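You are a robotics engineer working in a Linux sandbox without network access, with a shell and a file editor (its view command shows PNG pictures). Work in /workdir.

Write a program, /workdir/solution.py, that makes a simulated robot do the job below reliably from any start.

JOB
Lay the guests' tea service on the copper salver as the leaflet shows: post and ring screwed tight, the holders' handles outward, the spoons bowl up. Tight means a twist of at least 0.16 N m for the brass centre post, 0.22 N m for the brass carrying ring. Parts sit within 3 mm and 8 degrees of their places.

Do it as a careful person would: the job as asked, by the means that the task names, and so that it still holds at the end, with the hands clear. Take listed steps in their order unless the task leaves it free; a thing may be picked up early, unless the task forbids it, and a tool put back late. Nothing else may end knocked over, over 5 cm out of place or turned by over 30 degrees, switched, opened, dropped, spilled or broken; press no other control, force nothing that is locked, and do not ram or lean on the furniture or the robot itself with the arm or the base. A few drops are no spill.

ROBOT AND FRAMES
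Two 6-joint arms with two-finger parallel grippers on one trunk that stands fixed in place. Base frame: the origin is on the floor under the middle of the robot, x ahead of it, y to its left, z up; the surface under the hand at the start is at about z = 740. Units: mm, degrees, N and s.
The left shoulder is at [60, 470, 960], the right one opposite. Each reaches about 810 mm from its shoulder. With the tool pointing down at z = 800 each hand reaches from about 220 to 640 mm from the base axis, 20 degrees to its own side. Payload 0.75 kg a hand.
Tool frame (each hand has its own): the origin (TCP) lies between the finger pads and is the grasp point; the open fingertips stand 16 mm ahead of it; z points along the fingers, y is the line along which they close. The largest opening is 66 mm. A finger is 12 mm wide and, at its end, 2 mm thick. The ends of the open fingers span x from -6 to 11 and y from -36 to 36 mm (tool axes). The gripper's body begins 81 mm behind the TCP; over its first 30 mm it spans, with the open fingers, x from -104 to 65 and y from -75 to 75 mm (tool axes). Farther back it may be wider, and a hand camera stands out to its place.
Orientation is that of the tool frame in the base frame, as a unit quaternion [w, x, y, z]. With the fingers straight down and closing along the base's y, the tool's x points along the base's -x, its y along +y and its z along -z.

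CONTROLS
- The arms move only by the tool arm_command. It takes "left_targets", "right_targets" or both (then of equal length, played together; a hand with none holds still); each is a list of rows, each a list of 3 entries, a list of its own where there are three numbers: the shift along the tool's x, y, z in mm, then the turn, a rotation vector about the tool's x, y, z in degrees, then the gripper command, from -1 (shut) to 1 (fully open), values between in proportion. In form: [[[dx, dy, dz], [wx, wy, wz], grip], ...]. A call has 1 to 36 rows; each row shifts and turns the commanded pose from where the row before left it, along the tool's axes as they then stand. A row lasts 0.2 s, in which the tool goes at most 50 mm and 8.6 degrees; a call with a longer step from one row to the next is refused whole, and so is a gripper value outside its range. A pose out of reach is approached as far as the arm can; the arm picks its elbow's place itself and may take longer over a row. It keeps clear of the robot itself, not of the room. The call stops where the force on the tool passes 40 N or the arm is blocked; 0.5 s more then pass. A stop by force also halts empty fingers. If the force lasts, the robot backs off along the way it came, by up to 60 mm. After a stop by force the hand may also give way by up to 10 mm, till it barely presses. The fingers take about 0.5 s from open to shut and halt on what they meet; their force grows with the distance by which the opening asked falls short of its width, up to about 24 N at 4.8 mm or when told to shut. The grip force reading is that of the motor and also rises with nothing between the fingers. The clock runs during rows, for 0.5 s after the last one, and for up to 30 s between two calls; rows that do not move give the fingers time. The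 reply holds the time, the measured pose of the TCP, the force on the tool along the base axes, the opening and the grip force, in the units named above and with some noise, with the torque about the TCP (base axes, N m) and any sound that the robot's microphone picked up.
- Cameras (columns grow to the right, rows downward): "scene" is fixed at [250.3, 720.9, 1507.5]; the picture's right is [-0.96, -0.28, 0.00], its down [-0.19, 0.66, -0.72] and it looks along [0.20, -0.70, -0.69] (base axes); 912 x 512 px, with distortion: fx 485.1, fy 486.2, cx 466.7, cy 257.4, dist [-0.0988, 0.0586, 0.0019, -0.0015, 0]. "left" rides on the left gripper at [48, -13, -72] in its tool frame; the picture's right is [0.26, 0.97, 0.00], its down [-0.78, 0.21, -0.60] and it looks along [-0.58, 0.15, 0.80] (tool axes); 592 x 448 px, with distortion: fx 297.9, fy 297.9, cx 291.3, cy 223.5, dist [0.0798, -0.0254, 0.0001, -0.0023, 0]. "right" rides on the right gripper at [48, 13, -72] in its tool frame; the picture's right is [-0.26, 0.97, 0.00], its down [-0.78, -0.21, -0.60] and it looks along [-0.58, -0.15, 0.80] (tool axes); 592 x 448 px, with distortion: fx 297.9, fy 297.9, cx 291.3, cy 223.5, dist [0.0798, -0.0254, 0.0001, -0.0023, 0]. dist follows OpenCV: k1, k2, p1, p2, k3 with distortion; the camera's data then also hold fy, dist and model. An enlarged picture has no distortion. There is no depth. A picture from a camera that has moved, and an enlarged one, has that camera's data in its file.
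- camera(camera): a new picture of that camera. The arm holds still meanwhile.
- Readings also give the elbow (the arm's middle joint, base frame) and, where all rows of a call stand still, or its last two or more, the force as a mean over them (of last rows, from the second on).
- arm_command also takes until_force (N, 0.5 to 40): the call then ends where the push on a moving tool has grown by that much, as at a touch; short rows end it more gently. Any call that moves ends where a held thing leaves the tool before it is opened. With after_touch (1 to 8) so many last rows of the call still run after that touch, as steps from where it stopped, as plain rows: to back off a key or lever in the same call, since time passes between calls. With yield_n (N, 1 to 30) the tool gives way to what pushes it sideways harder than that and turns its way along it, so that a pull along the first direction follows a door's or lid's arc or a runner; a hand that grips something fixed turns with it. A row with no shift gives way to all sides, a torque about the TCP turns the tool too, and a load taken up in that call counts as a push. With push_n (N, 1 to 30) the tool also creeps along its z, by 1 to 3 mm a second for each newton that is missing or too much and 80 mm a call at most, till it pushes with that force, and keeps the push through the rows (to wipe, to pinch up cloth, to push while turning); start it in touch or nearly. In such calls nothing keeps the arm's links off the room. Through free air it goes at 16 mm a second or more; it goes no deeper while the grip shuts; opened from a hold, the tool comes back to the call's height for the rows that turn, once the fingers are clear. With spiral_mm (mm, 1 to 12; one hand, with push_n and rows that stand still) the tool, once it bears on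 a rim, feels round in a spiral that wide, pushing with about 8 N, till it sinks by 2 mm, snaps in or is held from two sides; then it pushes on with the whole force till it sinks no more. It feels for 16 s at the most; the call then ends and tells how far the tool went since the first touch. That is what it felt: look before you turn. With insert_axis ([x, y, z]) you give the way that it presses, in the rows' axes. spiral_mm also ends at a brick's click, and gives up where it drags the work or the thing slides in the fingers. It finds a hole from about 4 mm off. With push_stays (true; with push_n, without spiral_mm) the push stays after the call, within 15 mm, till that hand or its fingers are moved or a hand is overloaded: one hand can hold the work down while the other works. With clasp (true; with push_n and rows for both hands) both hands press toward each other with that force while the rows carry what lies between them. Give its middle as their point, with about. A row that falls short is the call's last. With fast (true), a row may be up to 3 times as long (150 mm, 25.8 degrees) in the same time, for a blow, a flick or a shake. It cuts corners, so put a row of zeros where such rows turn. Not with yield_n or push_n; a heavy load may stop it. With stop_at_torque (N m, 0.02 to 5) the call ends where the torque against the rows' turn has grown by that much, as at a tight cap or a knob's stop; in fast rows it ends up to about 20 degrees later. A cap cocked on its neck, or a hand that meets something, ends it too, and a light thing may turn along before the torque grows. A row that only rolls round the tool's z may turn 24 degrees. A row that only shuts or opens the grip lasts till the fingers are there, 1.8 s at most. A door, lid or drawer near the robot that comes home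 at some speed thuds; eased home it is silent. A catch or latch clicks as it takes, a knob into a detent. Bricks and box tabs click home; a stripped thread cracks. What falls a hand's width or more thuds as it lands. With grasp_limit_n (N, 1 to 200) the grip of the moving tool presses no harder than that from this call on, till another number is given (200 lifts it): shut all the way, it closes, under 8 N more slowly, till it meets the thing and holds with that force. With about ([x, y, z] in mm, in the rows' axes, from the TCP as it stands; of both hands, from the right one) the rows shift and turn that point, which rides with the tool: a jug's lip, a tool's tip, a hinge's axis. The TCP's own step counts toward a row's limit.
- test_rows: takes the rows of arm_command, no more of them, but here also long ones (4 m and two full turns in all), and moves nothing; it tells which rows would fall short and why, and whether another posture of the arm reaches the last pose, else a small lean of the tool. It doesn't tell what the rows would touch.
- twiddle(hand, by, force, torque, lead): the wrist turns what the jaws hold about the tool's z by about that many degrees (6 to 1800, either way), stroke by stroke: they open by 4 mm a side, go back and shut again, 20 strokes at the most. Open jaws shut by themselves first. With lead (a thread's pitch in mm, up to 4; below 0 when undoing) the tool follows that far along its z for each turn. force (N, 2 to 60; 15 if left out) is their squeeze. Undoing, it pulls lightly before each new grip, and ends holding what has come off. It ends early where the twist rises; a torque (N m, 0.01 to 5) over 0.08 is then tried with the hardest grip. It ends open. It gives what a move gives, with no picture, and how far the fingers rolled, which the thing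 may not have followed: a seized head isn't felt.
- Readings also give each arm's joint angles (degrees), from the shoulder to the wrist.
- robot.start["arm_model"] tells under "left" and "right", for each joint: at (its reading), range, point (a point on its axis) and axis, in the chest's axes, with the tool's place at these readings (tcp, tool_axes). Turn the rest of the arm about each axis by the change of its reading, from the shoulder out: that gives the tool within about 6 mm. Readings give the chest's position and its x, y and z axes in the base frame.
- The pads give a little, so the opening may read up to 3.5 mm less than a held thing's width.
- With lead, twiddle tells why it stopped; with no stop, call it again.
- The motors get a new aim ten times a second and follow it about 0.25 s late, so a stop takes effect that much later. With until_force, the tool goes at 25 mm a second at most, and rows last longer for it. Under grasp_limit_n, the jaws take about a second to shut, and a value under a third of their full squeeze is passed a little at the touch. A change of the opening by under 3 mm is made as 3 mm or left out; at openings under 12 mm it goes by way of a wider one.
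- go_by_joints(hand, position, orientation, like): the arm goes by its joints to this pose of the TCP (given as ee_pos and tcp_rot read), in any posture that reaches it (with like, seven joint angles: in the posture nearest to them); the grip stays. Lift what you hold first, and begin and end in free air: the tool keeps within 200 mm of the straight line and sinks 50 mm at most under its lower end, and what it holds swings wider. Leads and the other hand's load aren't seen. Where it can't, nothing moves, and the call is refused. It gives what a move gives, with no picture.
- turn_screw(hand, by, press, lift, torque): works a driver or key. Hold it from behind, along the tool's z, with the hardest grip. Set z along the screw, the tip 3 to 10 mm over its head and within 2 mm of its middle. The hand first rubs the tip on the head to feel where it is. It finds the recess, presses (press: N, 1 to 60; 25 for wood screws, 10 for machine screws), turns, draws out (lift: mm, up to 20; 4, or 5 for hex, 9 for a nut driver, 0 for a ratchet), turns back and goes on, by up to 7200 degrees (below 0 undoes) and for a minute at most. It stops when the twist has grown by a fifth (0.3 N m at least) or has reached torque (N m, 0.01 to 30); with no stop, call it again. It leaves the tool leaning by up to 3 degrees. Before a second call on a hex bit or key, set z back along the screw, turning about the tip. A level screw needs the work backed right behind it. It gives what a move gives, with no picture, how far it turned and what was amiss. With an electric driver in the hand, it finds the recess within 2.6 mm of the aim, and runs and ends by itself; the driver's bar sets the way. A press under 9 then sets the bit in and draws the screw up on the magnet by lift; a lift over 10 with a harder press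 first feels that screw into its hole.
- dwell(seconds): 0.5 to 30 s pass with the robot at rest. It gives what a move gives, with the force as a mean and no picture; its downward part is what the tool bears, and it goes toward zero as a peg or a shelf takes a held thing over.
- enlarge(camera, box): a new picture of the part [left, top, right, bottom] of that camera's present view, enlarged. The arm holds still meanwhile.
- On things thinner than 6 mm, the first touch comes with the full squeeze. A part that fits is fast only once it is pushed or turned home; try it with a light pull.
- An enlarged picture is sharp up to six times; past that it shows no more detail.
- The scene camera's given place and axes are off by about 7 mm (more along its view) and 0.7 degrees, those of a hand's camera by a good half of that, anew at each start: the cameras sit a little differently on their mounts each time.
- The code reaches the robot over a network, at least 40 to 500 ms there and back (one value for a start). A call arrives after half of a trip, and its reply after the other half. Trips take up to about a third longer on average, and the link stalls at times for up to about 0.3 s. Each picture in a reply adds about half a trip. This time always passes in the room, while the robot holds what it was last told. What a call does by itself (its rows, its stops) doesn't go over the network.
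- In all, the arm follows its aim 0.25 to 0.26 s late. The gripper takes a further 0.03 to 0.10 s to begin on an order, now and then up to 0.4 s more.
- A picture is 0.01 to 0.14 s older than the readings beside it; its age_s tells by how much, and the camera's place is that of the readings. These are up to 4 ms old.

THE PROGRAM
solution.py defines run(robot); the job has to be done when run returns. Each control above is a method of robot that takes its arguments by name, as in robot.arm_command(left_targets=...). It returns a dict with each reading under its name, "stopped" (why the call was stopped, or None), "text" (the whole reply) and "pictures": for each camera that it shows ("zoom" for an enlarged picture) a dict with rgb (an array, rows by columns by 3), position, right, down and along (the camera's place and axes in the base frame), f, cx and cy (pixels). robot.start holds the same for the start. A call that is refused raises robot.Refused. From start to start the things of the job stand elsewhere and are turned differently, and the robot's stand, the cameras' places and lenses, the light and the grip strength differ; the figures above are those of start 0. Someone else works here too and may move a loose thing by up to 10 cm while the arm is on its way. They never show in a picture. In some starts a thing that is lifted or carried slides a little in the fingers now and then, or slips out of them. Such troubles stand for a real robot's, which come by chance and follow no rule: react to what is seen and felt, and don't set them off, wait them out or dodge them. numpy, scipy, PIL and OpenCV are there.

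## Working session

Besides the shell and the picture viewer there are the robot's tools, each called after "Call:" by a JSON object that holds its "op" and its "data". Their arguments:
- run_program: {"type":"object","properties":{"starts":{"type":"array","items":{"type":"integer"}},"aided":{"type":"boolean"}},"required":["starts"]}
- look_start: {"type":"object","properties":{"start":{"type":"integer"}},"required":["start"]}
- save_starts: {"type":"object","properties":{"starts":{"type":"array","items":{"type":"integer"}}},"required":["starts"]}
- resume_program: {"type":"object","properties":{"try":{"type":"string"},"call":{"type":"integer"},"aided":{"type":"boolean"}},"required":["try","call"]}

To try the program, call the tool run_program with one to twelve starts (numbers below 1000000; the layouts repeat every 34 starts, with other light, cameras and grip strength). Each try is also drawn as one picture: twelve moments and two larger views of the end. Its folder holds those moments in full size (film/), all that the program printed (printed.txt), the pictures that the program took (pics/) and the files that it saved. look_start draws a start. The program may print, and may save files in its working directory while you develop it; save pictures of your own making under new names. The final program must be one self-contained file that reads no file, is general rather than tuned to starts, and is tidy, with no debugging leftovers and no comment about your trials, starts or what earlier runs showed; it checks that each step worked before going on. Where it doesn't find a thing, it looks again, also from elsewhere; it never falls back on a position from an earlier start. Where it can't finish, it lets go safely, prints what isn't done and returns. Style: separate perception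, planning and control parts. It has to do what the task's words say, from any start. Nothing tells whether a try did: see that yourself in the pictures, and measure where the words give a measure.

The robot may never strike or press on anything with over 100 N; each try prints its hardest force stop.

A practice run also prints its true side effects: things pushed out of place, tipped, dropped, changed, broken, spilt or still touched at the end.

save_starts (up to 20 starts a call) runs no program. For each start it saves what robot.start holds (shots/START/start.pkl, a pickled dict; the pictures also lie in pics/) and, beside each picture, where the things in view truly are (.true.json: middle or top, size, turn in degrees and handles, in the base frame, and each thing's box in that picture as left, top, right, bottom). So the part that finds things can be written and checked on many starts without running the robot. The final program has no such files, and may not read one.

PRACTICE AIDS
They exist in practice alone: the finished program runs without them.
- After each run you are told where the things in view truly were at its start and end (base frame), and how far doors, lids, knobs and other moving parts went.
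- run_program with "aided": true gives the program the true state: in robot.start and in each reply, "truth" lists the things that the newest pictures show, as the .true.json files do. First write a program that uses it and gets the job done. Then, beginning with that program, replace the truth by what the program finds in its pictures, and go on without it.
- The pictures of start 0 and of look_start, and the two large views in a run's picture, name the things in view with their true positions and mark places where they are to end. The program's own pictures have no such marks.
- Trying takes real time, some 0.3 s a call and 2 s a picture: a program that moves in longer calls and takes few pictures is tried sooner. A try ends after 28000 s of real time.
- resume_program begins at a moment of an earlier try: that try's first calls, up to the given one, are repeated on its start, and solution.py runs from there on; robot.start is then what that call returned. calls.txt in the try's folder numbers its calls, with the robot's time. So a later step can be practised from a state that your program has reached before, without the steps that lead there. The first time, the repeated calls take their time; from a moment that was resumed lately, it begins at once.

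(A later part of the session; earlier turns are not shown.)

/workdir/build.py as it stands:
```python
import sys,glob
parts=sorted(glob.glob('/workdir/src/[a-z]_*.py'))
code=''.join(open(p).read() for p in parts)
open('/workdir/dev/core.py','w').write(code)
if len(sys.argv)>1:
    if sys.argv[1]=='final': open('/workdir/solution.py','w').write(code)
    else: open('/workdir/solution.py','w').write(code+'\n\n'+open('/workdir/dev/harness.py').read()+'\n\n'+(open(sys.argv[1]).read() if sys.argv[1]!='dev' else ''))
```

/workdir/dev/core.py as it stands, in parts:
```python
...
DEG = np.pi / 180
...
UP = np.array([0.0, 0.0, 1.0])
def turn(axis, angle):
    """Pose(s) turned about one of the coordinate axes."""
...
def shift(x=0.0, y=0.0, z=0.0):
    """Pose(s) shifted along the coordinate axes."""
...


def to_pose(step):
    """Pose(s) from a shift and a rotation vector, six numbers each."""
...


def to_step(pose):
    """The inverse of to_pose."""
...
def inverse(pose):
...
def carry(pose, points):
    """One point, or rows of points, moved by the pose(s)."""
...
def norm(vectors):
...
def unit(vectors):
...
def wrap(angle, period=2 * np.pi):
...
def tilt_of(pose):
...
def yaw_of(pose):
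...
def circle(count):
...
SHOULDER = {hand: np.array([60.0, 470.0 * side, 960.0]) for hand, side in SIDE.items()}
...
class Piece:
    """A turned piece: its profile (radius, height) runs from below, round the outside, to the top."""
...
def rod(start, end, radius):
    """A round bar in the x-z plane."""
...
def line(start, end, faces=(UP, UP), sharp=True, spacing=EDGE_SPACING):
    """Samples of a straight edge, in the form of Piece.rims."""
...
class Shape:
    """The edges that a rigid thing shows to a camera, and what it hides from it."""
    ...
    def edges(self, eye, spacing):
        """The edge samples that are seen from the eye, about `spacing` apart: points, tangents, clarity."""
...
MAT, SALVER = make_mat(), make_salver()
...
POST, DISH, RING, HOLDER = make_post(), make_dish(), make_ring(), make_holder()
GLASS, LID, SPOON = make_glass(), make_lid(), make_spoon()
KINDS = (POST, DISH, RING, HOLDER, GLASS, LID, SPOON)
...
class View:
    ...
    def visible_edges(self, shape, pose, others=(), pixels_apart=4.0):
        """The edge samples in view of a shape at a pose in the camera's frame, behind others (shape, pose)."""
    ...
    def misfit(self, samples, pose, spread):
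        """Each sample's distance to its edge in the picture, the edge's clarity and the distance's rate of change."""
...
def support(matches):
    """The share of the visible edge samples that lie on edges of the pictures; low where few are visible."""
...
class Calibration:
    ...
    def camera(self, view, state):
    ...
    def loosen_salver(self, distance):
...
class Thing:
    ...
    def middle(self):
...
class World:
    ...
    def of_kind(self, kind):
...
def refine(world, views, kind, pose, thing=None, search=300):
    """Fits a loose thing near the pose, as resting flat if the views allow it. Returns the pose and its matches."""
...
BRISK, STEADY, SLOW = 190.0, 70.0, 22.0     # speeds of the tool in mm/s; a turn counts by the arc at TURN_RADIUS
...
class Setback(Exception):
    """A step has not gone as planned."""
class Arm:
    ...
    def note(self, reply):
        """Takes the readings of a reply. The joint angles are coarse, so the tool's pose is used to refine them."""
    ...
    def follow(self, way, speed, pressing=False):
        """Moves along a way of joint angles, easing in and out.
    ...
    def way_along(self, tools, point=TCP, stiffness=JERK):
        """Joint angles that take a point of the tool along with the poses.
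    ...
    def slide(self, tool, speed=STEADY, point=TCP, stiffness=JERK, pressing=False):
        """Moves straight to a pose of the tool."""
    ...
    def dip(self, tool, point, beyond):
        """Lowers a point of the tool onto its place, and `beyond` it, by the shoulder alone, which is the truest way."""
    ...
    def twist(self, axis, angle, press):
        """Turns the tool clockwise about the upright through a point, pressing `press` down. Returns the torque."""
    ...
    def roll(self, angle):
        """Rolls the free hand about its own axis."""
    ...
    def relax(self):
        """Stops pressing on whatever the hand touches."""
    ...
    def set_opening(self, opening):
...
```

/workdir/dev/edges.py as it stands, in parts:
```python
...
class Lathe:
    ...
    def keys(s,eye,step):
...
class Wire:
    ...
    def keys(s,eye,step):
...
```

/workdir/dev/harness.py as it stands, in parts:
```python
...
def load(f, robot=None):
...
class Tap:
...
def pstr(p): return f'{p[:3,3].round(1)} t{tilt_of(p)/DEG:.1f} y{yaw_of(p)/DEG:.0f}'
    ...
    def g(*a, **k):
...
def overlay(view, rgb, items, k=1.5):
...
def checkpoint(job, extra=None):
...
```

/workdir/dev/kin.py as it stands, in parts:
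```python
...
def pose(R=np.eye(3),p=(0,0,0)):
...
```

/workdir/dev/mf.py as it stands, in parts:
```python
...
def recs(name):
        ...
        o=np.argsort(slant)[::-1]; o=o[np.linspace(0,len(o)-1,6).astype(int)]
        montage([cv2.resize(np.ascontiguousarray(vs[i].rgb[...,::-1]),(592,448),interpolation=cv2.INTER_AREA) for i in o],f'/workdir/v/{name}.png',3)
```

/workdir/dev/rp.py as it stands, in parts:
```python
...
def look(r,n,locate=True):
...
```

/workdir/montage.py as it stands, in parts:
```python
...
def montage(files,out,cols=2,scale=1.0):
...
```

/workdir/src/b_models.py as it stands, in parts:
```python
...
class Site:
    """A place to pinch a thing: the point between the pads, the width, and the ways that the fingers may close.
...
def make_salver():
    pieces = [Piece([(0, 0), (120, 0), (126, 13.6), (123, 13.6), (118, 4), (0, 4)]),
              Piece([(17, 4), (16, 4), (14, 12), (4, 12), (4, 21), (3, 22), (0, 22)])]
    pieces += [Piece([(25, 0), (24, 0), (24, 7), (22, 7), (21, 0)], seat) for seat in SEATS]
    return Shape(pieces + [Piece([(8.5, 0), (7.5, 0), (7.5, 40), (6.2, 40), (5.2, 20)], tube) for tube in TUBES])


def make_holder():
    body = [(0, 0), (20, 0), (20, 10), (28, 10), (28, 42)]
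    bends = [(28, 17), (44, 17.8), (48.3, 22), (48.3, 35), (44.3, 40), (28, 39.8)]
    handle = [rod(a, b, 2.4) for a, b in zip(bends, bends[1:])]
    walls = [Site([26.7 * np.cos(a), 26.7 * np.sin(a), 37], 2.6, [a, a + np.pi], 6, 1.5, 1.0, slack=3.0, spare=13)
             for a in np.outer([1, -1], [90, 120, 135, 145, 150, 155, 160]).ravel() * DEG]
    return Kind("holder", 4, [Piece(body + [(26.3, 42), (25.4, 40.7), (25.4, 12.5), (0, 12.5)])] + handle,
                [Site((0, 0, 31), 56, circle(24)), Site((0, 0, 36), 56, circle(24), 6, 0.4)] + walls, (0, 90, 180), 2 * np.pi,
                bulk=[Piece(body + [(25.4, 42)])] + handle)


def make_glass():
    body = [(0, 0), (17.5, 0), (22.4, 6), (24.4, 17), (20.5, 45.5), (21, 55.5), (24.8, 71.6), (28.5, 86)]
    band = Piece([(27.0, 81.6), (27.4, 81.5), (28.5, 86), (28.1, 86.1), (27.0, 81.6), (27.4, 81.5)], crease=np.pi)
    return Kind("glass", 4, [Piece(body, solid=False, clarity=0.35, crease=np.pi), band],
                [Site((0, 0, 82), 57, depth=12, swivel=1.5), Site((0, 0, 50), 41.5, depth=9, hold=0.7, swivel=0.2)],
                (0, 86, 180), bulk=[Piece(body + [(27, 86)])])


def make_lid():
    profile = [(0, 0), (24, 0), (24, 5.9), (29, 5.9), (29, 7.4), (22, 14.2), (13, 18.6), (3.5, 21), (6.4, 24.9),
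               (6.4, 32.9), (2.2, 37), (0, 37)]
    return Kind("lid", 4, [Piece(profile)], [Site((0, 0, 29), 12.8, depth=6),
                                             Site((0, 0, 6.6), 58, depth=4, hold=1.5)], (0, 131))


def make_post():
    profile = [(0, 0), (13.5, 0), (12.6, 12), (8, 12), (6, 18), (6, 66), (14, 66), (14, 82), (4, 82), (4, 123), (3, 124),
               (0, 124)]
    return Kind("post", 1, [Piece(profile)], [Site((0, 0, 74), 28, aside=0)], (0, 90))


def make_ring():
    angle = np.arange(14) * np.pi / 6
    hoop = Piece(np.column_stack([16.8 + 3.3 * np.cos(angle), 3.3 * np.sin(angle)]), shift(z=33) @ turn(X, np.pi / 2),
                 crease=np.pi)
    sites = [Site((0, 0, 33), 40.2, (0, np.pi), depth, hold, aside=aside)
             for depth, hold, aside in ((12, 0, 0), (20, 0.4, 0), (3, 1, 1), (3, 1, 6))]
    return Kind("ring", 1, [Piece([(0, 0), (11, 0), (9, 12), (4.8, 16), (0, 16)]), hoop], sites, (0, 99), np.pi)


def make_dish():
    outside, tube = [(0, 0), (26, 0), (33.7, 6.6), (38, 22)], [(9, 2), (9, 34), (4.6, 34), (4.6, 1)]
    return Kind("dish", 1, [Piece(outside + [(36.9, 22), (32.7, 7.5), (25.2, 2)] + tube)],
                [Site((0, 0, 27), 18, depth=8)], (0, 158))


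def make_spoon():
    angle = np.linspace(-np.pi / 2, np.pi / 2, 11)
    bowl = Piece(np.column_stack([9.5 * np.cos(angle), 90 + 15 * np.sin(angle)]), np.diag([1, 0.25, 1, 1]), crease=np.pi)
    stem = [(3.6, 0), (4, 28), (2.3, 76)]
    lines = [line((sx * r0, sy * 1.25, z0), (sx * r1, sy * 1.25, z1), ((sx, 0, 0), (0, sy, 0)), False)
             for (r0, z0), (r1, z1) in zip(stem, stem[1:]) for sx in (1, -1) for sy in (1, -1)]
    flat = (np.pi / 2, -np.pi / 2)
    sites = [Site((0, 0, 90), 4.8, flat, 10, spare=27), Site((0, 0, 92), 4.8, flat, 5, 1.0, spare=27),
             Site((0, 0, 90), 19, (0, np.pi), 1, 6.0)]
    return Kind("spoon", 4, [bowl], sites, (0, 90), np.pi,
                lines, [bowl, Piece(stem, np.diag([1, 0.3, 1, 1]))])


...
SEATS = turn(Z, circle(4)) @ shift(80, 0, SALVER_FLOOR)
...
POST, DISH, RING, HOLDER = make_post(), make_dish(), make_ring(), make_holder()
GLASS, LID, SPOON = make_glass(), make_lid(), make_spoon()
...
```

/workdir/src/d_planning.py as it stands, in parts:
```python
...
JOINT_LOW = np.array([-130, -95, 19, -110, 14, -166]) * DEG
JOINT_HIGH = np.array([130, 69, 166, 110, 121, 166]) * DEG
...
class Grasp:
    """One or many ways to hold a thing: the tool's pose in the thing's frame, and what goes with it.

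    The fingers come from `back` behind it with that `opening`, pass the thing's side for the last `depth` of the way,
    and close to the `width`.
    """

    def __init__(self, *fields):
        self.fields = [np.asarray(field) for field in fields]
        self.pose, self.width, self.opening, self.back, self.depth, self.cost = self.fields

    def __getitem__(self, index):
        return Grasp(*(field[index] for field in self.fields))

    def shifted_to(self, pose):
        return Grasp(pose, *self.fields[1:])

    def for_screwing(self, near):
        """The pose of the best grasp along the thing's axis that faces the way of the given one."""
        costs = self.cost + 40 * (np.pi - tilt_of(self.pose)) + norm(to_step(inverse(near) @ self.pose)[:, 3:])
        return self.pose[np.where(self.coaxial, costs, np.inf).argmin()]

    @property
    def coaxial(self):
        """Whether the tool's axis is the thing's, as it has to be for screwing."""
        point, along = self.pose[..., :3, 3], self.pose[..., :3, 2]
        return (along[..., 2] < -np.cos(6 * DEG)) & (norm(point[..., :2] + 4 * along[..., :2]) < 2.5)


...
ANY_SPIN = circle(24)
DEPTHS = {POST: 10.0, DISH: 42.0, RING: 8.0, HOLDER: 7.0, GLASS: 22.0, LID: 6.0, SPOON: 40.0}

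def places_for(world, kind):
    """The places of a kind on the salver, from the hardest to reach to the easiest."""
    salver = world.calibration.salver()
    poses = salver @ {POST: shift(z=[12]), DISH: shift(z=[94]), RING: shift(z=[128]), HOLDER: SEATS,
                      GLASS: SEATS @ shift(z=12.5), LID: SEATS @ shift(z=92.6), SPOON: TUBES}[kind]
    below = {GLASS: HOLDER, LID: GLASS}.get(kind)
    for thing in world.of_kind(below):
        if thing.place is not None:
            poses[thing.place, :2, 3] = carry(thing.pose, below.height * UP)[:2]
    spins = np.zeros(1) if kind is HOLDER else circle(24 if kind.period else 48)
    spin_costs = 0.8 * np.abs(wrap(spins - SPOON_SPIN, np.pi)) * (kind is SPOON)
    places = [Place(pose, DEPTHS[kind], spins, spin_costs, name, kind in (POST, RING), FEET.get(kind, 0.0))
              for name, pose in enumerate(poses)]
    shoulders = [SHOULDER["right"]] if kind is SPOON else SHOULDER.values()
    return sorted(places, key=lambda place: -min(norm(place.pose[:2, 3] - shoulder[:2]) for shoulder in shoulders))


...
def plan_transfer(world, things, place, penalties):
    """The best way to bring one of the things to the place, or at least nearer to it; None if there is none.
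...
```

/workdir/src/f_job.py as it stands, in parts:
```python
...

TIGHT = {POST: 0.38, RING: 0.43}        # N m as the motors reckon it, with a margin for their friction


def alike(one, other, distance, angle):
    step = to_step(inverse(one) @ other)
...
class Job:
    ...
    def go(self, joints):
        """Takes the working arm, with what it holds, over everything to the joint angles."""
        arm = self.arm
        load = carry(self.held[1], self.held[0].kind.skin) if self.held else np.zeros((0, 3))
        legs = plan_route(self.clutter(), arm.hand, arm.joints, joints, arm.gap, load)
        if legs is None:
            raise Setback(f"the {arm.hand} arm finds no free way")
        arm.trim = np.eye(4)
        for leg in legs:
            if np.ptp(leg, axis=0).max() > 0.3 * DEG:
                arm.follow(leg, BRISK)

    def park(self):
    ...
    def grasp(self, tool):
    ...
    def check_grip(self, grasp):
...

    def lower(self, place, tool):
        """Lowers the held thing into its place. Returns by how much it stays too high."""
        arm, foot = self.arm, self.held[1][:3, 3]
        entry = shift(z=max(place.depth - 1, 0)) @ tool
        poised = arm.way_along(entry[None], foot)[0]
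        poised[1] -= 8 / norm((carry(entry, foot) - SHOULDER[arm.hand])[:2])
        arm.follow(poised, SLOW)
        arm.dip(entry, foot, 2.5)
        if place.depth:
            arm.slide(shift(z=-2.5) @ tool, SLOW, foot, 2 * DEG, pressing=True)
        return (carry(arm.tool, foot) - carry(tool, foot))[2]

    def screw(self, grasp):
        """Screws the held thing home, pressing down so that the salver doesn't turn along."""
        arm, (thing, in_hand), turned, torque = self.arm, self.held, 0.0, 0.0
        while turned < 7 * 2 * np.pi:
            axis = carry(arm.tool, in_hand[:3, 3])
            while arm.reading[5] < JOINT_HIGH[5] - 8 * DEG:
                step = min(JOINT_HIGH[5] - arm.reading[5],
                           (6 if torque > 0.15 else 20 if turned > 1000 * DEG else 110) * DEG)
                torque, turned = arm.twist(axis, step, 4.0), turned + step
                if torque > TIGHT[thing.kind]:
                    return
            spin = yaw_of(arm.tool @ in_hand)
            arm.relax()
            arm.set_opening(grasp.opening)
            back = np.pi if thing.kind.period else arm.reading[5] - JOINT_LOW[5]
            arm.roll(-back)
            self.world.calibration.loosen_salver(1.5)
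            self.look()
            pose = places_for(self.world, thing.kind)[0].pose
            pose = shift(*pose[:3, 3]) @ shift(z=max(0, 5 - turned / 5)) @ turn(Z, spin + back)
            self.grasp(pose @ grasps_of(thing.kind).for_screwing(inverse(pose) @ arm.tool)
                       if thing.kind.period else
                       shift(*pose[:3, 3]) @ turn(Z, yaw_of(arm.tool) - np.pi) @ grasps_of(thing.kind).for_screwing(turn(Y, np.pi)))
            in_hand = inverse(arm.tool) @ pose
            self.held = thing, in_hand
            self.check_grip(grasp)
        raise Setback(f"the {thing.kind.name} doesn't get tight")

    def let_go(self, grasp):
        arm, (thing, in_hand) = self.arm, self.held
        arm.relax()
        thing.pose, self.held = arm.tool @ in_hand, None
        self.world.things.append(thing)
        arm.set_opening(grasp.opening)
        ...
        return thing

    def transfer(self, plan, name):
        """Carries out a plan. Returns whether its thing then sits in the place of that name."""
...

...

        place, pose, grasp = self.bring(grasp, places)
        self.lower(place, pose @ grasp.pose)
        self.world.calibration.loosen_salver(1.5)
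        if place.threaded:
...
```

View /workdir/v/m.png

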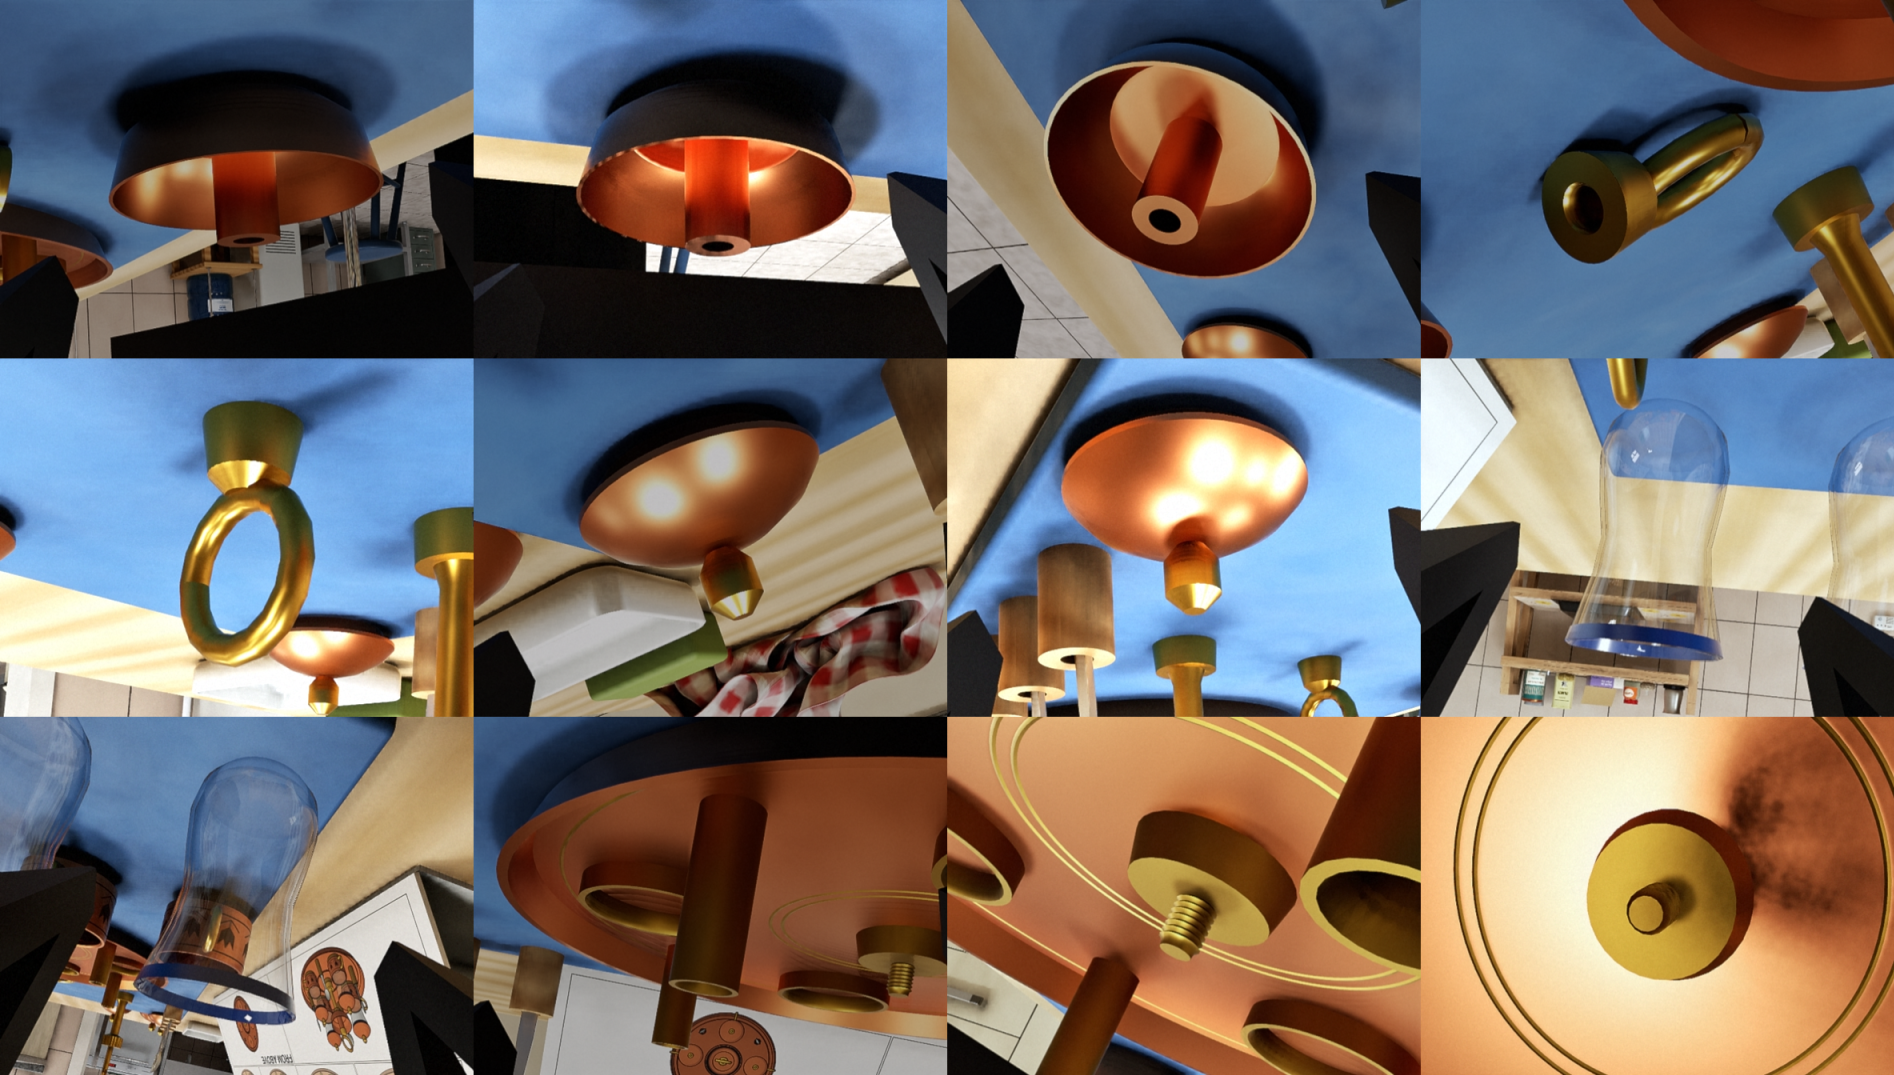

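```bash
cd /workdir/dev; cat > mf2.py <<'EOF'
from mf import *
import mf, rp
P=np.pi
def post(p): return Shape([Piece([(0,0),(p['r0'],0),(p['r1'],p['z1']),(p['r2'],p['z1']),(p['r3'],p['z3']),(p['r4'],p['z4']),(p['rc'],p['z4']),(p['rc'],p['z5']),(p['rp'],p['z5']),(p['rp'],123),(p['rt'],124),(0,124)])])
def dish(p): return Shape([Piece([(0,0),(p['r0'],0),(p['r1'],p['z1']),(38,p['z2']),(p['r3'],p['z2'])]+[(p['r3']-4.2,7.5)],crease=50*DEG),Piece([(30,p['zf']+5),(p['rf'],p['zf']),(p['rt'],p['zf']),(p['rt'],34),(p['rh'],34),(p['rh'],1)])])
def ring(p):
    a=np.arange(14)*P/6
    return Shape([Piece([(p['rh'],5),(p['rh'],0),(p['r0'],0),(p['r1'],p['z1']),(p['r2'],p['z2']),(0,p['z2'])]),Piece(np.column_stack([p['R']+p['r']*np.cos(a),p['r']*np.sin(a)]),shift(z=p['zc'])@turn(X,P/2),crease=P)])
def holder(p):
    b=[(28,p['h0']),(p['x1'],p['h1']),(p['x2'],p['h2']),(p['x2'],p['h3']),(p['x1'],p['h4']),(28,p['h5'])]
    return Shape([Piece([(0,0),(p['r0'],0),(p['r0'],p['z1']),(28,p['z1']),(28,42),(p['r2'],42),(p['r3'],p['z3']),(p['r3'],p['zf']),(0,p['zf'])])]+[rod(a,c,p['rr']) for a,c in zip(b,b[1:])])
def lid(p): return Shape([Piece([(0,0),(24,0),(24,p['z0']),(29,p['z0']),(29,p['z1']),(p['r2'],14.2),(13,p['z3']),(p['r4'],p['z4']),(p['rk'],p['z5']),(p['rk'],p['z6']),(p['rt'],37),(0,37)])])
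def glass(p): return Shape([Piece([(0,0),(p['r0'],0),(p['r1'],6),(p['r2'],p['z2']),(p['r3'],45.5),(p['r4'],55.5),(p['r5'],71.6),(p['rt'],86)],solid=False,clarity=.35,crease=P),Piece([(p['rb']-.4,p['zb']+.1),(p['rb'],p['zb']),(p['rt'],86),(p['rt']-.4,86.1),(p['rb']-.4,p['zb']+.1),(p['rb'],p['zb'])],crease=P)])
def spoon(p):
    a=np.linspace(-P/2,P/2,11); bowl=Piece(np.column_stack([p['bw']*np.cos(a),p['bz']+p['bl']*np.sin(a)]),shift(y=p['by'])@np.diag([1,p['bt'],1,1]),crease=P)
    stem=[(p['s0'],0),(p['s1'],p['sz']),(p['s2'],76)]
    return Shape([bowl],[line((sx*r0,sy*p['st'],z0),(sx*r1,sy*p['st'],z1),((sx,0,0),(0,sy,0)),False) for (r0,z0),(r1,z1) in zip(stem,stem[1:]) for sx in (1,-1) for sy in (1,-1)])
def salver(p):
    pcs=[Piece([(0,0),(p['R0'],0),(126,p['zr']),(p['R2'],p['zr']),(p['R3'],4),(0,4)]),Piece([(17,4),(p['b0'],4),(p['b1'],p['bz']),(p['sr'],p['bz']),(p['sr'],p['sz']-1),(p['st'],p['sz']),(0,p['sz'])])]
    pcs+=[Piece([(25,0),(p['o0'],0),(p['o1'],p['oh']),(p['o2'],p['oh']),(p['o3'],0)],s) for s in turn(Z,circle(4))@shift(p['od'],0,4)]
    return Shape(pcs+[Piece([(8.5,0),(p['t0'],0),(p['t0'],p['th']),(p['t1'],p['th']),(5.2,20)],t) for t in turn(Z,circle(4)+P/4)@shift(p['td'],0,4)])
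M=dict(post=(post,dict(r0=13.5,r1=12.6,z1=12,r2=8,r3=6,z3=18,r4=6,z4=66,rc=14,z5=82,rp=4,rt=3)),
 dish=(dish,dict(r0=26,r1=33.7,z1=6.6,z2=22,r3=36.9,rf=25.2,zf=2,rt=9,rh=4.6)),
 ring=(ring,dict(rh=5,r0=11,r1=9,z1=12,r2=4.8,z2=16,R=16.8,r=3.3,zc=33)),
 holder=(holder,dict(r0=20,z1=10,r2=26.3,r3=25.4,z3=40.7,zf=12.5,h0=17,x1=44,h1=17.8,x2=48.3,h2=22,h3=35,h4=40,h5=39.8,rr=2.4)),
 lid=(lid,dict(z0=5.9,z1=7.4,r2=22,z3=18.6,r4=3.5,z4=21,rk=6.4,z5=24.9,z6=32.9,rt=2.2)),
 glass=(glass,dict(r0=17.5,r1=22.4,r2=24.4,z2=17,r3=20.5,r4=21,r5=24.8,rt=28.5,rb=27.4,zb=81.5)),
 spoon=(spoon,dict(bw=9.5,bz=90,bl=15,by=0,bt=.25,s0=3.6,s1=4,sz=28,s2=2.3,st=1.25)),
 salver=(salver,dict(R0=120,zr=13.6,R2=123,R3=118,b0=16,b1=14,bz=12,sr=4,sz=22,st=3,o0=24,o1=24,oh=7,o2=22,o3=21,od=80,t0=7.5,th=40,t1=6.2,td=94)))
def go(name):
    f,p=M[name]; p=dict(p); p0=dict(p); vs=recs(name); keys=list(p); n=len(keys)
    for v in vs:
        v.T=inverse(v.camera)@(v.sal if name=='salver' else v.pose)
        if name=='spoon':   # hollow the same way
            if abs(wrap(yaw_of(v.pose)-P/2))>P/2: v.T=v.T@turn(Z,P)
            v.oth=[(MAT,inverse(v.camera)@v.mat)]
        else: v.oth=[]
        v.T0=v.T.copy()
    for it,spread in enumerate((8,6,5,4,3,2,2,1.5,1.3,1.3,1.3)):
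        sh=f(p); alt=[f({**p,k:p[k]+(.01 if k=='bt' else .1)}) for k in keys]
        H=np.zeros((n+6*len(vs),)*2); g=np.zeros(len(H)); sc=np.array([.1 if k=='bt' else 2 for k in keys]); H[:n,:n]=np.diag(sc**-2.); g[:n]=np.array([p0[k]-p[k] for k in keys])/sc**2; sup=[]
        for i,v in enumerate(vs):
            s=v.visible_edges(sh,v.T,v.oth,5)
            if len(s)<10: H[n+6*i:n+6*i+6,n+6*i:n+6*i+6]+=np.eye(6); continue
            d,c,rate=v.misfit(s,v.T,spread); w=s[:,6]*c/(1+(d/(.8*spread))**2)**2/spread**2*.3; sup.append((s[:,6]@(c*(abs(d)<1.2)))/s[:,6].sum())
            J=np.zeros((len(s),len(H))); J[:,n+6*i:n+6*i+6]=rate; eye=inverse(v.T)[:3,3]
            if it>=3:
              b=sh.edges(eye,1.5); jb=cKDTree(b[:,:3]).query(s[:,:3])[1]
              for k,a in enumerate(alt):
                e=a.edges(eye,1.5); dist,j=cKDTree(np.c_[e[:,:3],3*abs(unit(e[:,3:6]))]).query(np.c_[s[:,:3],3*abs(unit(s[:,3:6]))]); dd=e[j,:3]-s[:,:3]; t=unit(s[:,3:6]); dd-=t*np.sum(dd*t,1)[:,None]
                st=.01 if keys[k]=='bt' else .1
                dd[(norm(dd)>.16)|(dist>1)|(norm(dd)<.012*(keys[k]!='bt'))]=0
                J[:,k]=np.sum(rate[:,:3]*dd,1)/st
            H+=J.T@(J*w[:,None]); g+=J.T@(w*d)
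            pr=np.r_[1.5,1.5,1.5,np.full(2,(3 if name=='spoon' else 1.)*DEG),(.5 if name=='salver' else 8)*DEG]**-2.; sl=slice(n+6*i,n+6*i+6); H[sl,sl]+=np.diag(pr); g[sl]+=pr*to_step(inverse(v.T)@v.T0)
        x=np.linalg.solve(H,g)
        for k,dx in zip(keys,x): p[k]+=dx
        for i,v in enumerate(vs): v.T=v.T@to_pose(x[n+6*i:n+6*i+6])
    sd=np.sqrt(np.diag(np.linalg.inv(H))); print(name,'sup',np.round(np.mean(sup),2),' '.join(f'{k}={p[k]:.2f}({p0[k]},{s:.2f})' for k,s in zip(keys,sd)))
    print('  poses',np.mean([to_step(inverse(v.T0)@v.T)[:3] for v in vs],0), 'z',np.mean([(v.camera@v.T)[2,3] for v in vs]).round(2), 'tilt',np.median([tilt_of(v.camera@v.T)/DEG for v in vs]).round(1))
    sh=f(p); ims=[overlay(v,v.rgb,[(sh,v.camera@v.T,(0,255,0))],1) for v in vs[:: max(1,len(vs)//6)][:6]]
    montage(ims,f'/workdir/v/{name}.png',3)
for name in sys.argv[1:]: go(name)
EOF
time python3 mf2.py post dish ring holder lid glass spoon salver
```

```text
post sup 0.84 r0=13.39(13.5,0.14) r1=13.13(12.6,0.08) z1=11.91(12,0.18) r2=7.70(8,0.11) r3=5.61(6,0.10) z3=19.23(18,0.91) r4=5.79(6,0.14) z4=66.52(66,0.18) rc=13.79(14,0.07) z5=80.49(82,0.14) rp=3.72(4,0.05) rt=3.09(3,0.24)
  poses [ 0.37  0.34 -0.04] z 751.32 tilt 0.0
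dish sup 0.76 r0=25.96(26,0.16) r1=33.91(33.7,0.12) z1=6.81(6.6,0.20) z2=21.96(22,0.05) r3=36.72(36.9,0.03) rf=25.73(25.2,0.04) zf=0.91(2,0.09) rt=8.90(9,0.03) rh=4.20(4.6,0.07)
  poses [-0.59  0.28  0.85] z 751.94 tilt 0.0
ring sup 0.77 rh=5.18(5,0.11) r0=10.88(11,0.05) r1=9.04(9,0.05) z1=11.86(12,0.08) r2=4.97(4.8,0.12) z2=16.04(16,0.13) R=16.73(16.8,0.05) r=3.31(3.3,0.02) zc=32.94(33,0.11)
  poses [ 0.14 -0.11 -0.11] z 757.65 tilt 49.5
holder sup 0.65 r0=19.85(20,0.10) z1=9.26(10,0.07) r2=26.39(26.3,0.02) r3=25.48(25.4,0.02) z3=40.71(40.7,0.04) zf=13.18(12.5,0.09) h0=16.75(17,0.24) x1=43.76(44,0.26) h1=18.49(17.8,0.22) x2=48.30(48.3,0.08) h2=22.74(22,0.42) h3=35.85(35,0.27) h4=40.29(40,0.15) h5=39.07(39.8,0.20) rr=2.34(2.4,0.02)
  poses [ 0.31  0.33 -0.34] z 751.73 tilt 0.2
lid sup 0.75 z0=5.72(5.9,0.08) z1=7.31(7.4,0.07) r2=22.34(22,0.15) z3=18.68(18.6,0.16) r4=3.51(3.5,0.20) z4=20.99(21,0.16) rk=6.47(6.4,0.03) z5=24.99(24.9,0.11) z6=32.90(32.9,0.09) rt=2.53(2.2,0.09)
  poses [-0.29  0.11  0.64] z 751.53 tilt 0.1
glass sup 0.79 r0=17.69(17.5,0.31) r1=22.44(22.4,0.16) r2=24.52(24.4,0.11) z2=16.72(17,0.75) r3=20.80(20.5,0.15) r4=21.27(21,0.18) r5=24.66(24.8,0.17) rt=28.65(28.5,0.07) rb=27.51(27.4,0.08) zb=81.45(81.5,0.04)
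  poses [ 0.27  0.51 -0.25] z 752.31 tilt 0.9
spoon sup 0.62 bw=9.36(9.5,0.12) bz=89.62(90,0.44) bl=15.47(15,0.10) by=0.82(0,0.14) bt=0.23(0.25,0.02) s0=4.07(3.6,0.42) s1=4.60(4,0.12) sz=28.00(28,2.00) s2=2.15(2.3,0.11) st=0.99(1.25,0.08)
  poses [ 0.02  0.17 -0.01] z 751.52 tilt 5.2
salver sup 0.85 R0=118.93(120,0.06) zr=13.90(13.6,0.02) R2=122.79(123,0.03) R3=118.02(118,0.03) b0=15.86(16,0.04) b1=14.02(14,0.03) bz=11.98(12,0.03) sr=3.88(4,0.04) sz=21.98(22,0.05) st=3.04(3,0.08) o0=23.90(24,0.03) o1=24.06(24,0.02) oh=6.99(7,0.02) o2=21.84(22,0.02) o3=21.00(21,2.00) od=79.98(80,0.02) t0=7.39(7.5,0.01) th=40.01(40,0.04) t1=6.11(6.2,0.03) td=93.97(94,0.03)
  poses [-0.07  0.02 -0.01] z 751.99 tilt 0.0
real	0m44.421s
user	1m17.874s
sys	0m0.400s
```

```bash
cd /workdir; python3 - <<'EOF'
import re
p='src/b_models.py'; s=open(p).read()
def rep(a,b):
    global s
    assert s.count(a)==1,(a,s.count(a)); s=s.replace(a,b)
rep("(120, 0), (126, 13.6), (123, 13.6), (118, 4)","(119, 0), (126, 14), (122.8, 14), (118, 4)")
rep("(4, 12), (4, 21), (3, 22)","(3.9, 12), (3.9, 21), (3, 22)")
rep("(24, 7), (22, 7), (21, 0)","(24, 7), (21.8, 7), (21, 0)")
rep("(8.5, 0), (7.5, 0), (7.5, 40), (6.2, 40), (5.2, 20)","(8.4, 0), (7.4, 0), (7.4, 40), (6.1, 40), (5.2, 20)")
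rep("[(0, 0), (20, 0), (20, 10), (28, 10), (28, 42)]","[(0, 0), (20, 0), (20, 9.2), (28, 9.2), (28, 42)]")
rep("[(28, 17), (44, 17.8), (48.3, 22), (48.3, 35), (44.3, 40), (28, 39.8)]","[(28, 16.8), (43.8, 18.4), (48.3, 22.7), (48.3, 35.8), (43.8, 40.2), (28, 39.1)]")
rep("[(26.3, 42), (25.4, 40.7), (25.4, 12.5), (0, 12.5)]","[(26.4, 42), (25.5, 40.7), (25.5, 13), (0, 13)]")
rep("(17.5, 0), (22.4, 6), (24.4, 17), (20.5, 45.5), (21, 55.5), (24.8, 71.6), (28.5, 86)","(17.6, 0), (22.4, 6), (24.5, 17), (20.8, 45.5), (21.2, 55.5), (24.7, 71.6), (28.6, 86)")
rep("[(27.0, 81.6), (27.4, 81.5), (28.5, 86), (28.1, 86.1), (27.0, 81.6), (27.4, 81.5)]","[(27.1, 81.6), (27.5, 81.5), (28.6, 86), (28.2, 86.1), (27.1, 81.6), (27.5, 81.5)]")
rep("""(24, 5.9), (29, 5.9), (29, 7.4), (22, 14.2), (13, 18.6), (3.5, 21), (6.4, 24.9),
               (6.4, 32.9), (2.2, 37), (0, 37)]""","""(24, 5.8), (29, 5.8), (29, 7.3), (22.3, 14.2), (13, 18.7), (3.5, 21), (6.5, 25), (6.5, 33),
               (2.5, 37), (0, 37)]""")
rep("Piece(profile)], [Site((0, 0, 29), 12.8, depth=6),","Piece(profile, crease=33 * DEG)], [Site((0, 0, 29), 13, depth=6),")
rep("""[(0, 0), (13.5, 0), (12.6, 12), (8, 12), (6, 18), (6, 66), (14, 66), (14, 82), (4, 82), (4, 123), (3, 124),
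               (0, 124)]""","""[(0, 0), (13.3, 0), (13.1, 11.6), (7.7, 11.6), (5.7, 19), (5.7, 66), (13.8, 66), (13.8, 80), (3.8, 80),
               (3.8, 123), (3, 124), (0, 124)]""")
rep("[Site((0, 0, 74), 28, aside=0)]","[Site((0, 0, 73), 27.6, aside=0)]")
rep("[Piece([(0, 0), (11, 0), (9, 12), (4.8, 16), (0, 16)]), hoop]","[Piece([(4, 2), (5.2, 0), (11, 0), (9, 12), (5, 16), (0, 16)]), hoop]")
rep("""[(0, 0), (26, 0), (33.7, 6.6), (38, 22)], [(9, 2), (9, 34), (4.6, 34), (4.6, 1)]""","""[(0, 0), (26, 0), (34, 7), (38, 22)], [(9, 1.2), (9, 34), (4.2, 34), (4.2, 1)]""")
rep("""[(36.9, 22), (32.7, 7.5), (25.2, 2)] + tube)]""","""[(36.7, 22), (33, 7.8), (25.7, 1.2)] + tube, crease=38 * DEG)]""")
rep("""    bowl = Piece(np.column_stack([9.5 * np.cos(angle), 90 + 15 * np.sin(angle)]), np.diag([1, 0.25, 1, 1]), crease=np.pi)
    stem = [(3.6, 0), (4, 28), (2.3, 76)]""","""    bowl = Piece(np.column_stack([9.4 * np.cos(angle), 89.6 + 15.4 * np.sin(angle)]), np.diag([1, 0.25, 1, 1]), crease=np.pi)
    stem = [(4, 0), (4.5, 28), (2.2, 76)]""")
rep("sy * 1.25, z0), (sx * r1, sy * 1.25, z1)","sy * 1.1, z0), (sx * r1, sy * 1.1, z1)")
open(p,'w').write(s)
p='src/d_planning.py'; s=open(p).read()
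rep("DISH: shift(z=[94]), RING: shift(z=[128])","DISH: shift(z=[92]), RING: shift(z=[126])")
rep("SEATS @ shift(z=12.5), LID: SEATS @ shift(z=92.6)","SEATS @ shift(z=13), LID: SEATS @ shift(z=93.2)")
open(p,'w').write(s)
EOF
python3 build.py; cd dev; cat > t5.py <<'EOF'
from rp import *
for r,ns in (('013_start2',(208,211)),('013_start7',(208,211))):
    for n in ns:
        w,v,h=look(r,n); print(n,w.calibration.state[32:],np.sqrt(np.diag(w.calibration.covariance))[32:])
        for t in w.things:
            if norm(t.middle-v.camera[:3,3])<330:
                p,m=refine(w,[v],t.kind,t.pose,t); print('  ',t.kind.name,pstr(p),(p[:3,3]-t.pose[:3,3]).round(1),round(support(m),2),m.round())
EOF
python3 t5.py; grep -E 'locate|LOWER|dip|held' ../runs/013_start2/out.txt | tail -22 | cut -c1-190
```

```text
208 [385.03 119.36   0.     0.83  -3.24  -0.  ] [0.44 0.49 0.   0.16 0.39 0.  ]
   spoon [530.7 -16.4 750.6] t5.6 y86 [0. 0. 0.] 0.0 [[0. 0.]]
   spoon [531.6 -57.6 750.3] t5.8 y88 [0. 0. 0.] 0.0 [[0. 0.]]
   holder [265.5 314.1 751.4] t0.8 y90 [0. 0. 0.] 0.0 [[0. 0.]]
   holder [438.4 313.2 752.3] t1.7 y89 [0. 0. 0.] 0.0 [[0. 0.]]
   holder [352.3 312.9 751.9] t1.0 y90 [0. 0. 0.] 0.0 [[0. 0.]]
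   holder [524.4 313.6 752.2] t1.6 y90 [0. 0. 0.] 0.0 [[0. 0.]]
   ring [379.7 -82.4 751.1] t2.0 y88 [-0.9 -1.4 -1.1] 0.78 [[59. 71.]]
   glass [188.7  91.  769.3] t96.5 y99 [ 6.3 -0.9 11.4] 0.3 [[22. 70.]]
   post [386.2 115.9 762.4] t0.2 y173 [ 5.4 -2.6 -0.5] 0.8 [[131. 160.]]
211 [385.03 119.33   0.     0.79  -3.46  -0.  ] [0.44 0.47 0.   0.15 0.35 0.  ]
   spoon [530.7 -16.4 750.6] t5.6 y86 [0. 0. 0.] 0.0 [[0. 0.]]
   spoon [531.6 -57.7 750.3] t5.8 y88 [0. 0. 0.] 0.0 [[0. 0.]]
   spoon [531.6 -98.9 750.8] t5.5 y91 [0. 0. 0.] 0.0 [[0. 0.]]
   dish [253.2 -79.  751.8] t0.4 y3 [ 0.  -2.3  1.2] 0.74 [[302. 406.]]
   lid [ 357.5 -268.2  741.3] t7.7 y-0 [ 0.  -2.9 -0.1] 0.74 [[ 86. 112.]]
   lid [ 347.4 -195.2  751.3] t0.5 y0 [-0.9 -1.2  0.1] 0.79 [[106. 130.]]
   lid [ 247.5 -224.9  751.7] t0.3 y0 [0. 0. 0.] 0.0 [[0. 0.]]
   ring [380.6 -81.  752.1] t0.8 y87 [0. 0. 0.] 0.0 [[0. 0.]]
   glass [182.4  91.9 757.9] t77.4 y96 [0. 0. 0.] 0.0 [[0. 0.]]
   post [386.  118.5 759.5] t1.7 y174 [0. 0. 0.] 0.0 [[0. 0.]]
208 [436.99 121.44   0.01   6.64  -8.3   -0.02] [0.46 0.49 0.   0.16 0.44 0.  ]
   spoon [584.5 -13.6 750.4] t5.9 y90 [0. 0. 0.] 0.0 [[0. 0.]]
   holder [489.1 315.2 752.8] t0.9 y90 [0. 0. 0.] 0.0 [[0. 0.]]
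   holder [575.4 316.2 752.9] t1.7 y90 [0. 0. 0.] 0.0 [[0. 0.]]
   holder [403.3 314.8 752.1] t1.0 y90 [0. 0. 0.] 0.0 [[0. 0.]]
   holder [276.  304.8 746.9] t22.9 y-174 [0. 0. 0.] 0.0 [[0. 0.]]
   post [444.  112.9 763.1] t0.3 y177 [ 0.9 -0.2 -0.4] 0.75 [[126. 163.]]
211 [436.92 121.48   0.01   6.67  -8.47  -0.02] [0.46 0.48 0.   0.15 0.41 0.  ]
   spoon [584.5 -13.5 750.4] t5.9 y90 [0. 0. 0.] 0.0 [[0. 0.]]
   spoon [586.3 -55.  750.6] t7.0 y91 [0. 0. 0.] 0.0 [[0. 0.]]
   spoon [584.2 -96.1 750.3] t5.4 y95 [0. 0. 0.] 0.0 [[0. 0.]]
   spoon [ 584.9 -138.9  750.3] t5.7 y94 [0. 0. 0.] 0.0 [[0. 0.]]
   dish [295.7 -64.3 751.5] t0.7 y-6 [-0.4 -2.   0.1] 0.64 [[242. 373.]]
   lid [ 406.6 -216.5  751.6] t0.3 y-0 [0. 0. 0.] 0.0 [[0. 0.]]
   lid [ 493.1 -287.1  740.3] t0.7 y0 [0. 0. 0.] 0.0 [[0. 0.]]
   lid [ 577.6 -196.1  752.8] t0.5 y-0 [0. 0. 0.] 0.0 [[0. 0.]]
   lid [ 286.5 -211.4  750.6] t29.3 y0 [0. 0. 0.] 0.0 [[0. 0.]]
   ring [440.5 -71.9 759.9] t99.7 y-83 [ 0.3 -0.9 -3.6] 0.86 [[100. 113.]]
   post [443.7 113.8 762.2] t0.4 y177 [0. 0. 0.] 0.0 [[0. 0.]]
[55 124s 28c]  locate right False mat [385.2  119.37   0.16  -0.1   -0.44  -0.03] trim [-0. -0.  0.  0.  0.  0.] tool [255.   6. 842.]
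[55 124s 29c]   held post change [ 1.17  0.4  -1.78  0.24 -1.36  4.7 ] foot [-3.4  -0.81 77.78] [254.7   4.5 763.8] t1.6 y11 sup 0.5 [[156.0, 310.0]] gap 27.0
[57 126s 29c]  locate right False mat [385.2  119.37   0.16  -0.1   -0.44  -0.03] trim [ 0.  0.  0. -0.  0. -0.] tool [256.   6. 840.]
[57 126s 29c]   held post change [ 0.41 -0.05 -0.78 -0.36 -0.11  0.72] foot [-3.13 -0.41 77.  ] [255.8   6.9 762.9] t0.4 y14 sup 0.48 [[151.0, 310.0]] gap 27.0
[63 134s 29c]    dip err [ 0.4   0.76 -0.48] F [-0.5, 1.1, 0.2]
[63 134s 29c]   LOWER short -0.5
[67 138s 29c]  locate right True mat [385.06 119.22   0.14   0.06   0.15   0.25] trim [-0.82  0.4   0.21  0.02 -0.09 -0.04] tool [257.   3. 908.]
[70 150s 30c]  locate left True mat [384.85 119.43   0.14  -0.04  -0.27   0.29] trim [ 0.21  0.71 -0.2  -0.04 -0.01 -0.04] tool [255.   3. 904.]
[79 162s 31c]  locate left True mat [384.85 119.59   0.14  -0.11  -0.27   0.31] trim [-0.35  0.52 -0.12 -0.02  0.01 -0.02] tool [254.   5. 831.]
[79 162s 31c]   held post change [ 0.86  0.25 -1.17 -0.43  0.02 -0.35] foot [ 1.14  1.23 78.77] [253.6   7.4 752.6] t1.1 y3 sup 0.49 [[155.0, 314.0]] gap 27.0
[83 168s 31c]  locate left True mat [384.81 119.61   0.14  -0.02  -0.26   0.26] trim [ 0.23 -0.1  -0.76  0.02  0.01 -0.08] tool [384. 118. 867.]
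[83 168s 32c]   held post change [-1.47  0.28  0.58  0.01  1.33  0.27] foot [ 1.48  1.5  79.3 ] [384.3 119.1 787.9] t1.2 y0 sup 0.58 [[190.0, 322.0]] gap 27.0
[87 173s 32c]    dip err [-0.68  0.8  -2.88] F [0.1, 0.1, 1.0]
[88 174s 32c]   LOWER short 2.8
[94 185s 32c]  locate left True mat [384.86 119.54   0.14  -1.92  -0.15  -0.09] trim [-0.49  0.79 -0.07 -0.05 -0.   -0.01] tool [383. 120. 845.]
[107 228s 33c]  locate left True mat [384.9  119.49   0.14  -1.53  -0.9   -0.13] trim [-0.62  0.85 -0.02 -0.03 -0.02 -0.04] tool [383. 119. 848.]
[123 274s 33c]  locate left True mat [384.92 119.47   0.14  -1.08  -1.55  -0.41] trim [-0.26  0.49 -0.09 -0.07 -0.01  0.02] tool [385. 117. 845.]
[137 317s 34c]  locate left True mat [384.95 119.44   0.14  -0.56  -2.11  -0.1 ] trim [-0.4   0.7  -0.16 -0.01  0.01 -0.07] tool [386. 116. 844.]
[156 367s 34c]  locate left True mat [384.99 119.4    0.14  -0.11  -2.75  -0.12] trim [-0.5   0.69  0.02 -0.01 -0.   -0.04] tool [386. 115. 846.]
[186 423s 35c]  locate left True mat [385.01 119.37   0.14   0.38  -3.31  -0.1 ] trim [-0.49  0.53 -0.12 -0.02 -0.03  0.01] tool [387. 115. 843.]
[208 467s 35c]  locate left True mat [385.03 119.35   0.13   0.78  -3.34  -0.05] trim [-0.04 -0.94 -0.11  0.02  0.03  0.03] tool [391. 109. 916.]
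[211 472s 36c]  locate left True mat [385.02 119.34   0.14   0.79  -3.46  -0.04] trim [ 0.19  0.23  0.06  0.01 -0.01 -0.02] tool [256. -81. 828.]
```

```bash
cd /workdir; python3 - <<'EOF'
p='src/f_job.py'; s=open(p).read()
def rep(a,b):
    global s
    assert s.count(a)==1,(a,s.count(a)); s=s.replace(a,b)
a=s.index("    def lower(self, place, tool):"); b=s.index("    def let_go(self, grasp):")
s=s[:a]+'''    def lower(self, place, tool):
        """Lowers the held thing into its place, step by step. Returns by how much it stays too high."""
        arm, foot = self.arm, self.held[1][:3, 3]

        def height():
            return (carry(arm.tool, foot) - carry(tool, foot))[2]

        entry = shift(z=max(place.depth - 1, 0)) @ tool
        poised = arm.way_along(entry[None], foot)[0]
        poised[1] -= 8 / norm((carry(entry, foot) - SHOULDER[arm.hand])[:2])
        arm.follow(poised, SLOW)
        goal = max(place.depth - 6, -PRESS)
        arm.dip(entry, foot, max(place.depth - 1, 0) - goal)
        while goal > -PRESS and height() < goal + 3.5:
            goal = max(height() - 10, -PRESS)
            arm.slide(shift(z=goal) @ tool, SLOW, foot, 2 * DEG, pressing=True)
        return height()

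    def screw(self, grasp):
        """Screws the held thing home, pressing down so that the salver doesn't turn along."""
        arm, (thing, in_hand), turned, torque = self.arm, self.held, 0.0, 0.0
        while turned < 2 * THREAD_TURNS:
            axis = carry(arm.tool, in_hand[:3, 3])
            while arm.reading[5] < JOINT_HIGH[5] - 8 * DEG:
                nearly = turned > 0.7 * THREAD_TURNS
                step = min(JOINT_HIGH[5] - arm.reading[5], (6 if torque > 0.15 else 20 if nearly else 110) * DEG)
                torque, turned = arm.twist(axis, step, 4.0 if nearly else 2.5), turned + step
                if torque > TIGHT[thing.kind]:
                    return
            arm.relax()
            arm.set_opening(grasp.opening)
            back = thing.kind.period or arm.reading[5] - JOINT_LOW[5]
            arm.roll(-back)
            self.world.calibration.loosen_salver(1.5)
            self.look()
            seat = places_for(self.world, thing.kind)[0].pose[:3, 3] + UP * THREAD_DEPTH * max(0, 1 - turned / THREAD_TURNS)
            upright = turn(Z, yaw_of(arm.tool) + np.pi) @ turn(Y, np.pi)
            self.grasp(shift(*seat + UP * grasp.pose[2, 3]) @ upright)
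            in_hand = inverse(arm.tool) @ shift(*seat) @ upright @ turn(Y, np.pi) @ turn(Z, np.pi / 2)
            self.held = thing, in_hand
            self.check_grip(grasp)
        raise Setback(f"the {thing.kind.name} doesn't get tight")

'''+s[b:]
rep('''

TIGHT = {POST: 0.38, RING: 0.43}        # N m as the motors reckon it, with a margin for their friction
''','''TIGHT = {POST: 0.38, RING: 0.43}        # N m as the motors reckon it, with a margin for their friction
THREAD_DEPTH, THREAD_TURNS = 5.0, 4 * 2 * np.pi         # from where a thread takes hold to where it is home
PRESS = 2.5                             # how far the aim passes a thing's seat as it is set down
''')
rep("""        self.lower(place, pose @ grasp.pose)
""","""        if self.lower(place, pose @ grasp.pose) > 3 + THREAD_DEPTH * place.threaded:
            raise Setback("caught")
""")
rep("""        for leg in legs:
            if np.ptp(leg, axis=0).max() > 0.3 * DEG:
                arm.follow(leg, BRISK)""","""        for leg, speed in zip(legs, (BRISK, BRISK, STEADY)):
            if np.ptp(leg, axis=0).max() > 0.3 * DEG:
                arm.follow(leg, speed)""")
open(p,'w').write(s)
p='src/d_planning.py'; s=open(p).read()
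a=s.index("    def for_screwing(self, near):"); b=s.index("    @property\n    def coaxial")
s=s[:a]+s[b:]
rep("DISH: 42.0, RING: 8.0","DISH: 44.0, RING: 10.0")
open(p,'w').write(s)
EOF
cat > dev/x4.py <<'EOF'
def rest(job):
    w=job.world
    for kind in KINDS:
        for name in [p.name for p in places_for(w,kind)]:
            for att in range(4):
                if any(t.place==name for t in w.of_kind(kind)): break
                things=[t for t in w.of_kind(kind) if t.place is None]
                if not things or (kind is LID and not any(t.place==name for t in w.of_kind(GLASS))): break
                checkpoint(job)
                plan=plan_transfer(w,things,[p for p in places_for(w,kind) if p.name==name][0],{})
                if plan is None: break
                job.transfer(plan,name)
    job.park()
def main(robot):
    s=2 if robot.start['left_ee_pos'][0]<420 else 7
    job,_=load(f'/workdir/runs/013_start{s}/state_208.pkl',robot); w=job.world
    for a in job.arms.values(): a.note(robot.start)
    w.things=[t for t in w.things if t.middle[0]>200]
    for t in w.of_kind(POST): t.pose=places_for(w,POST)[0].pose
    rest(job)
EOF
python3 build.py dev/x4.py
```

```text
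(no output)
```

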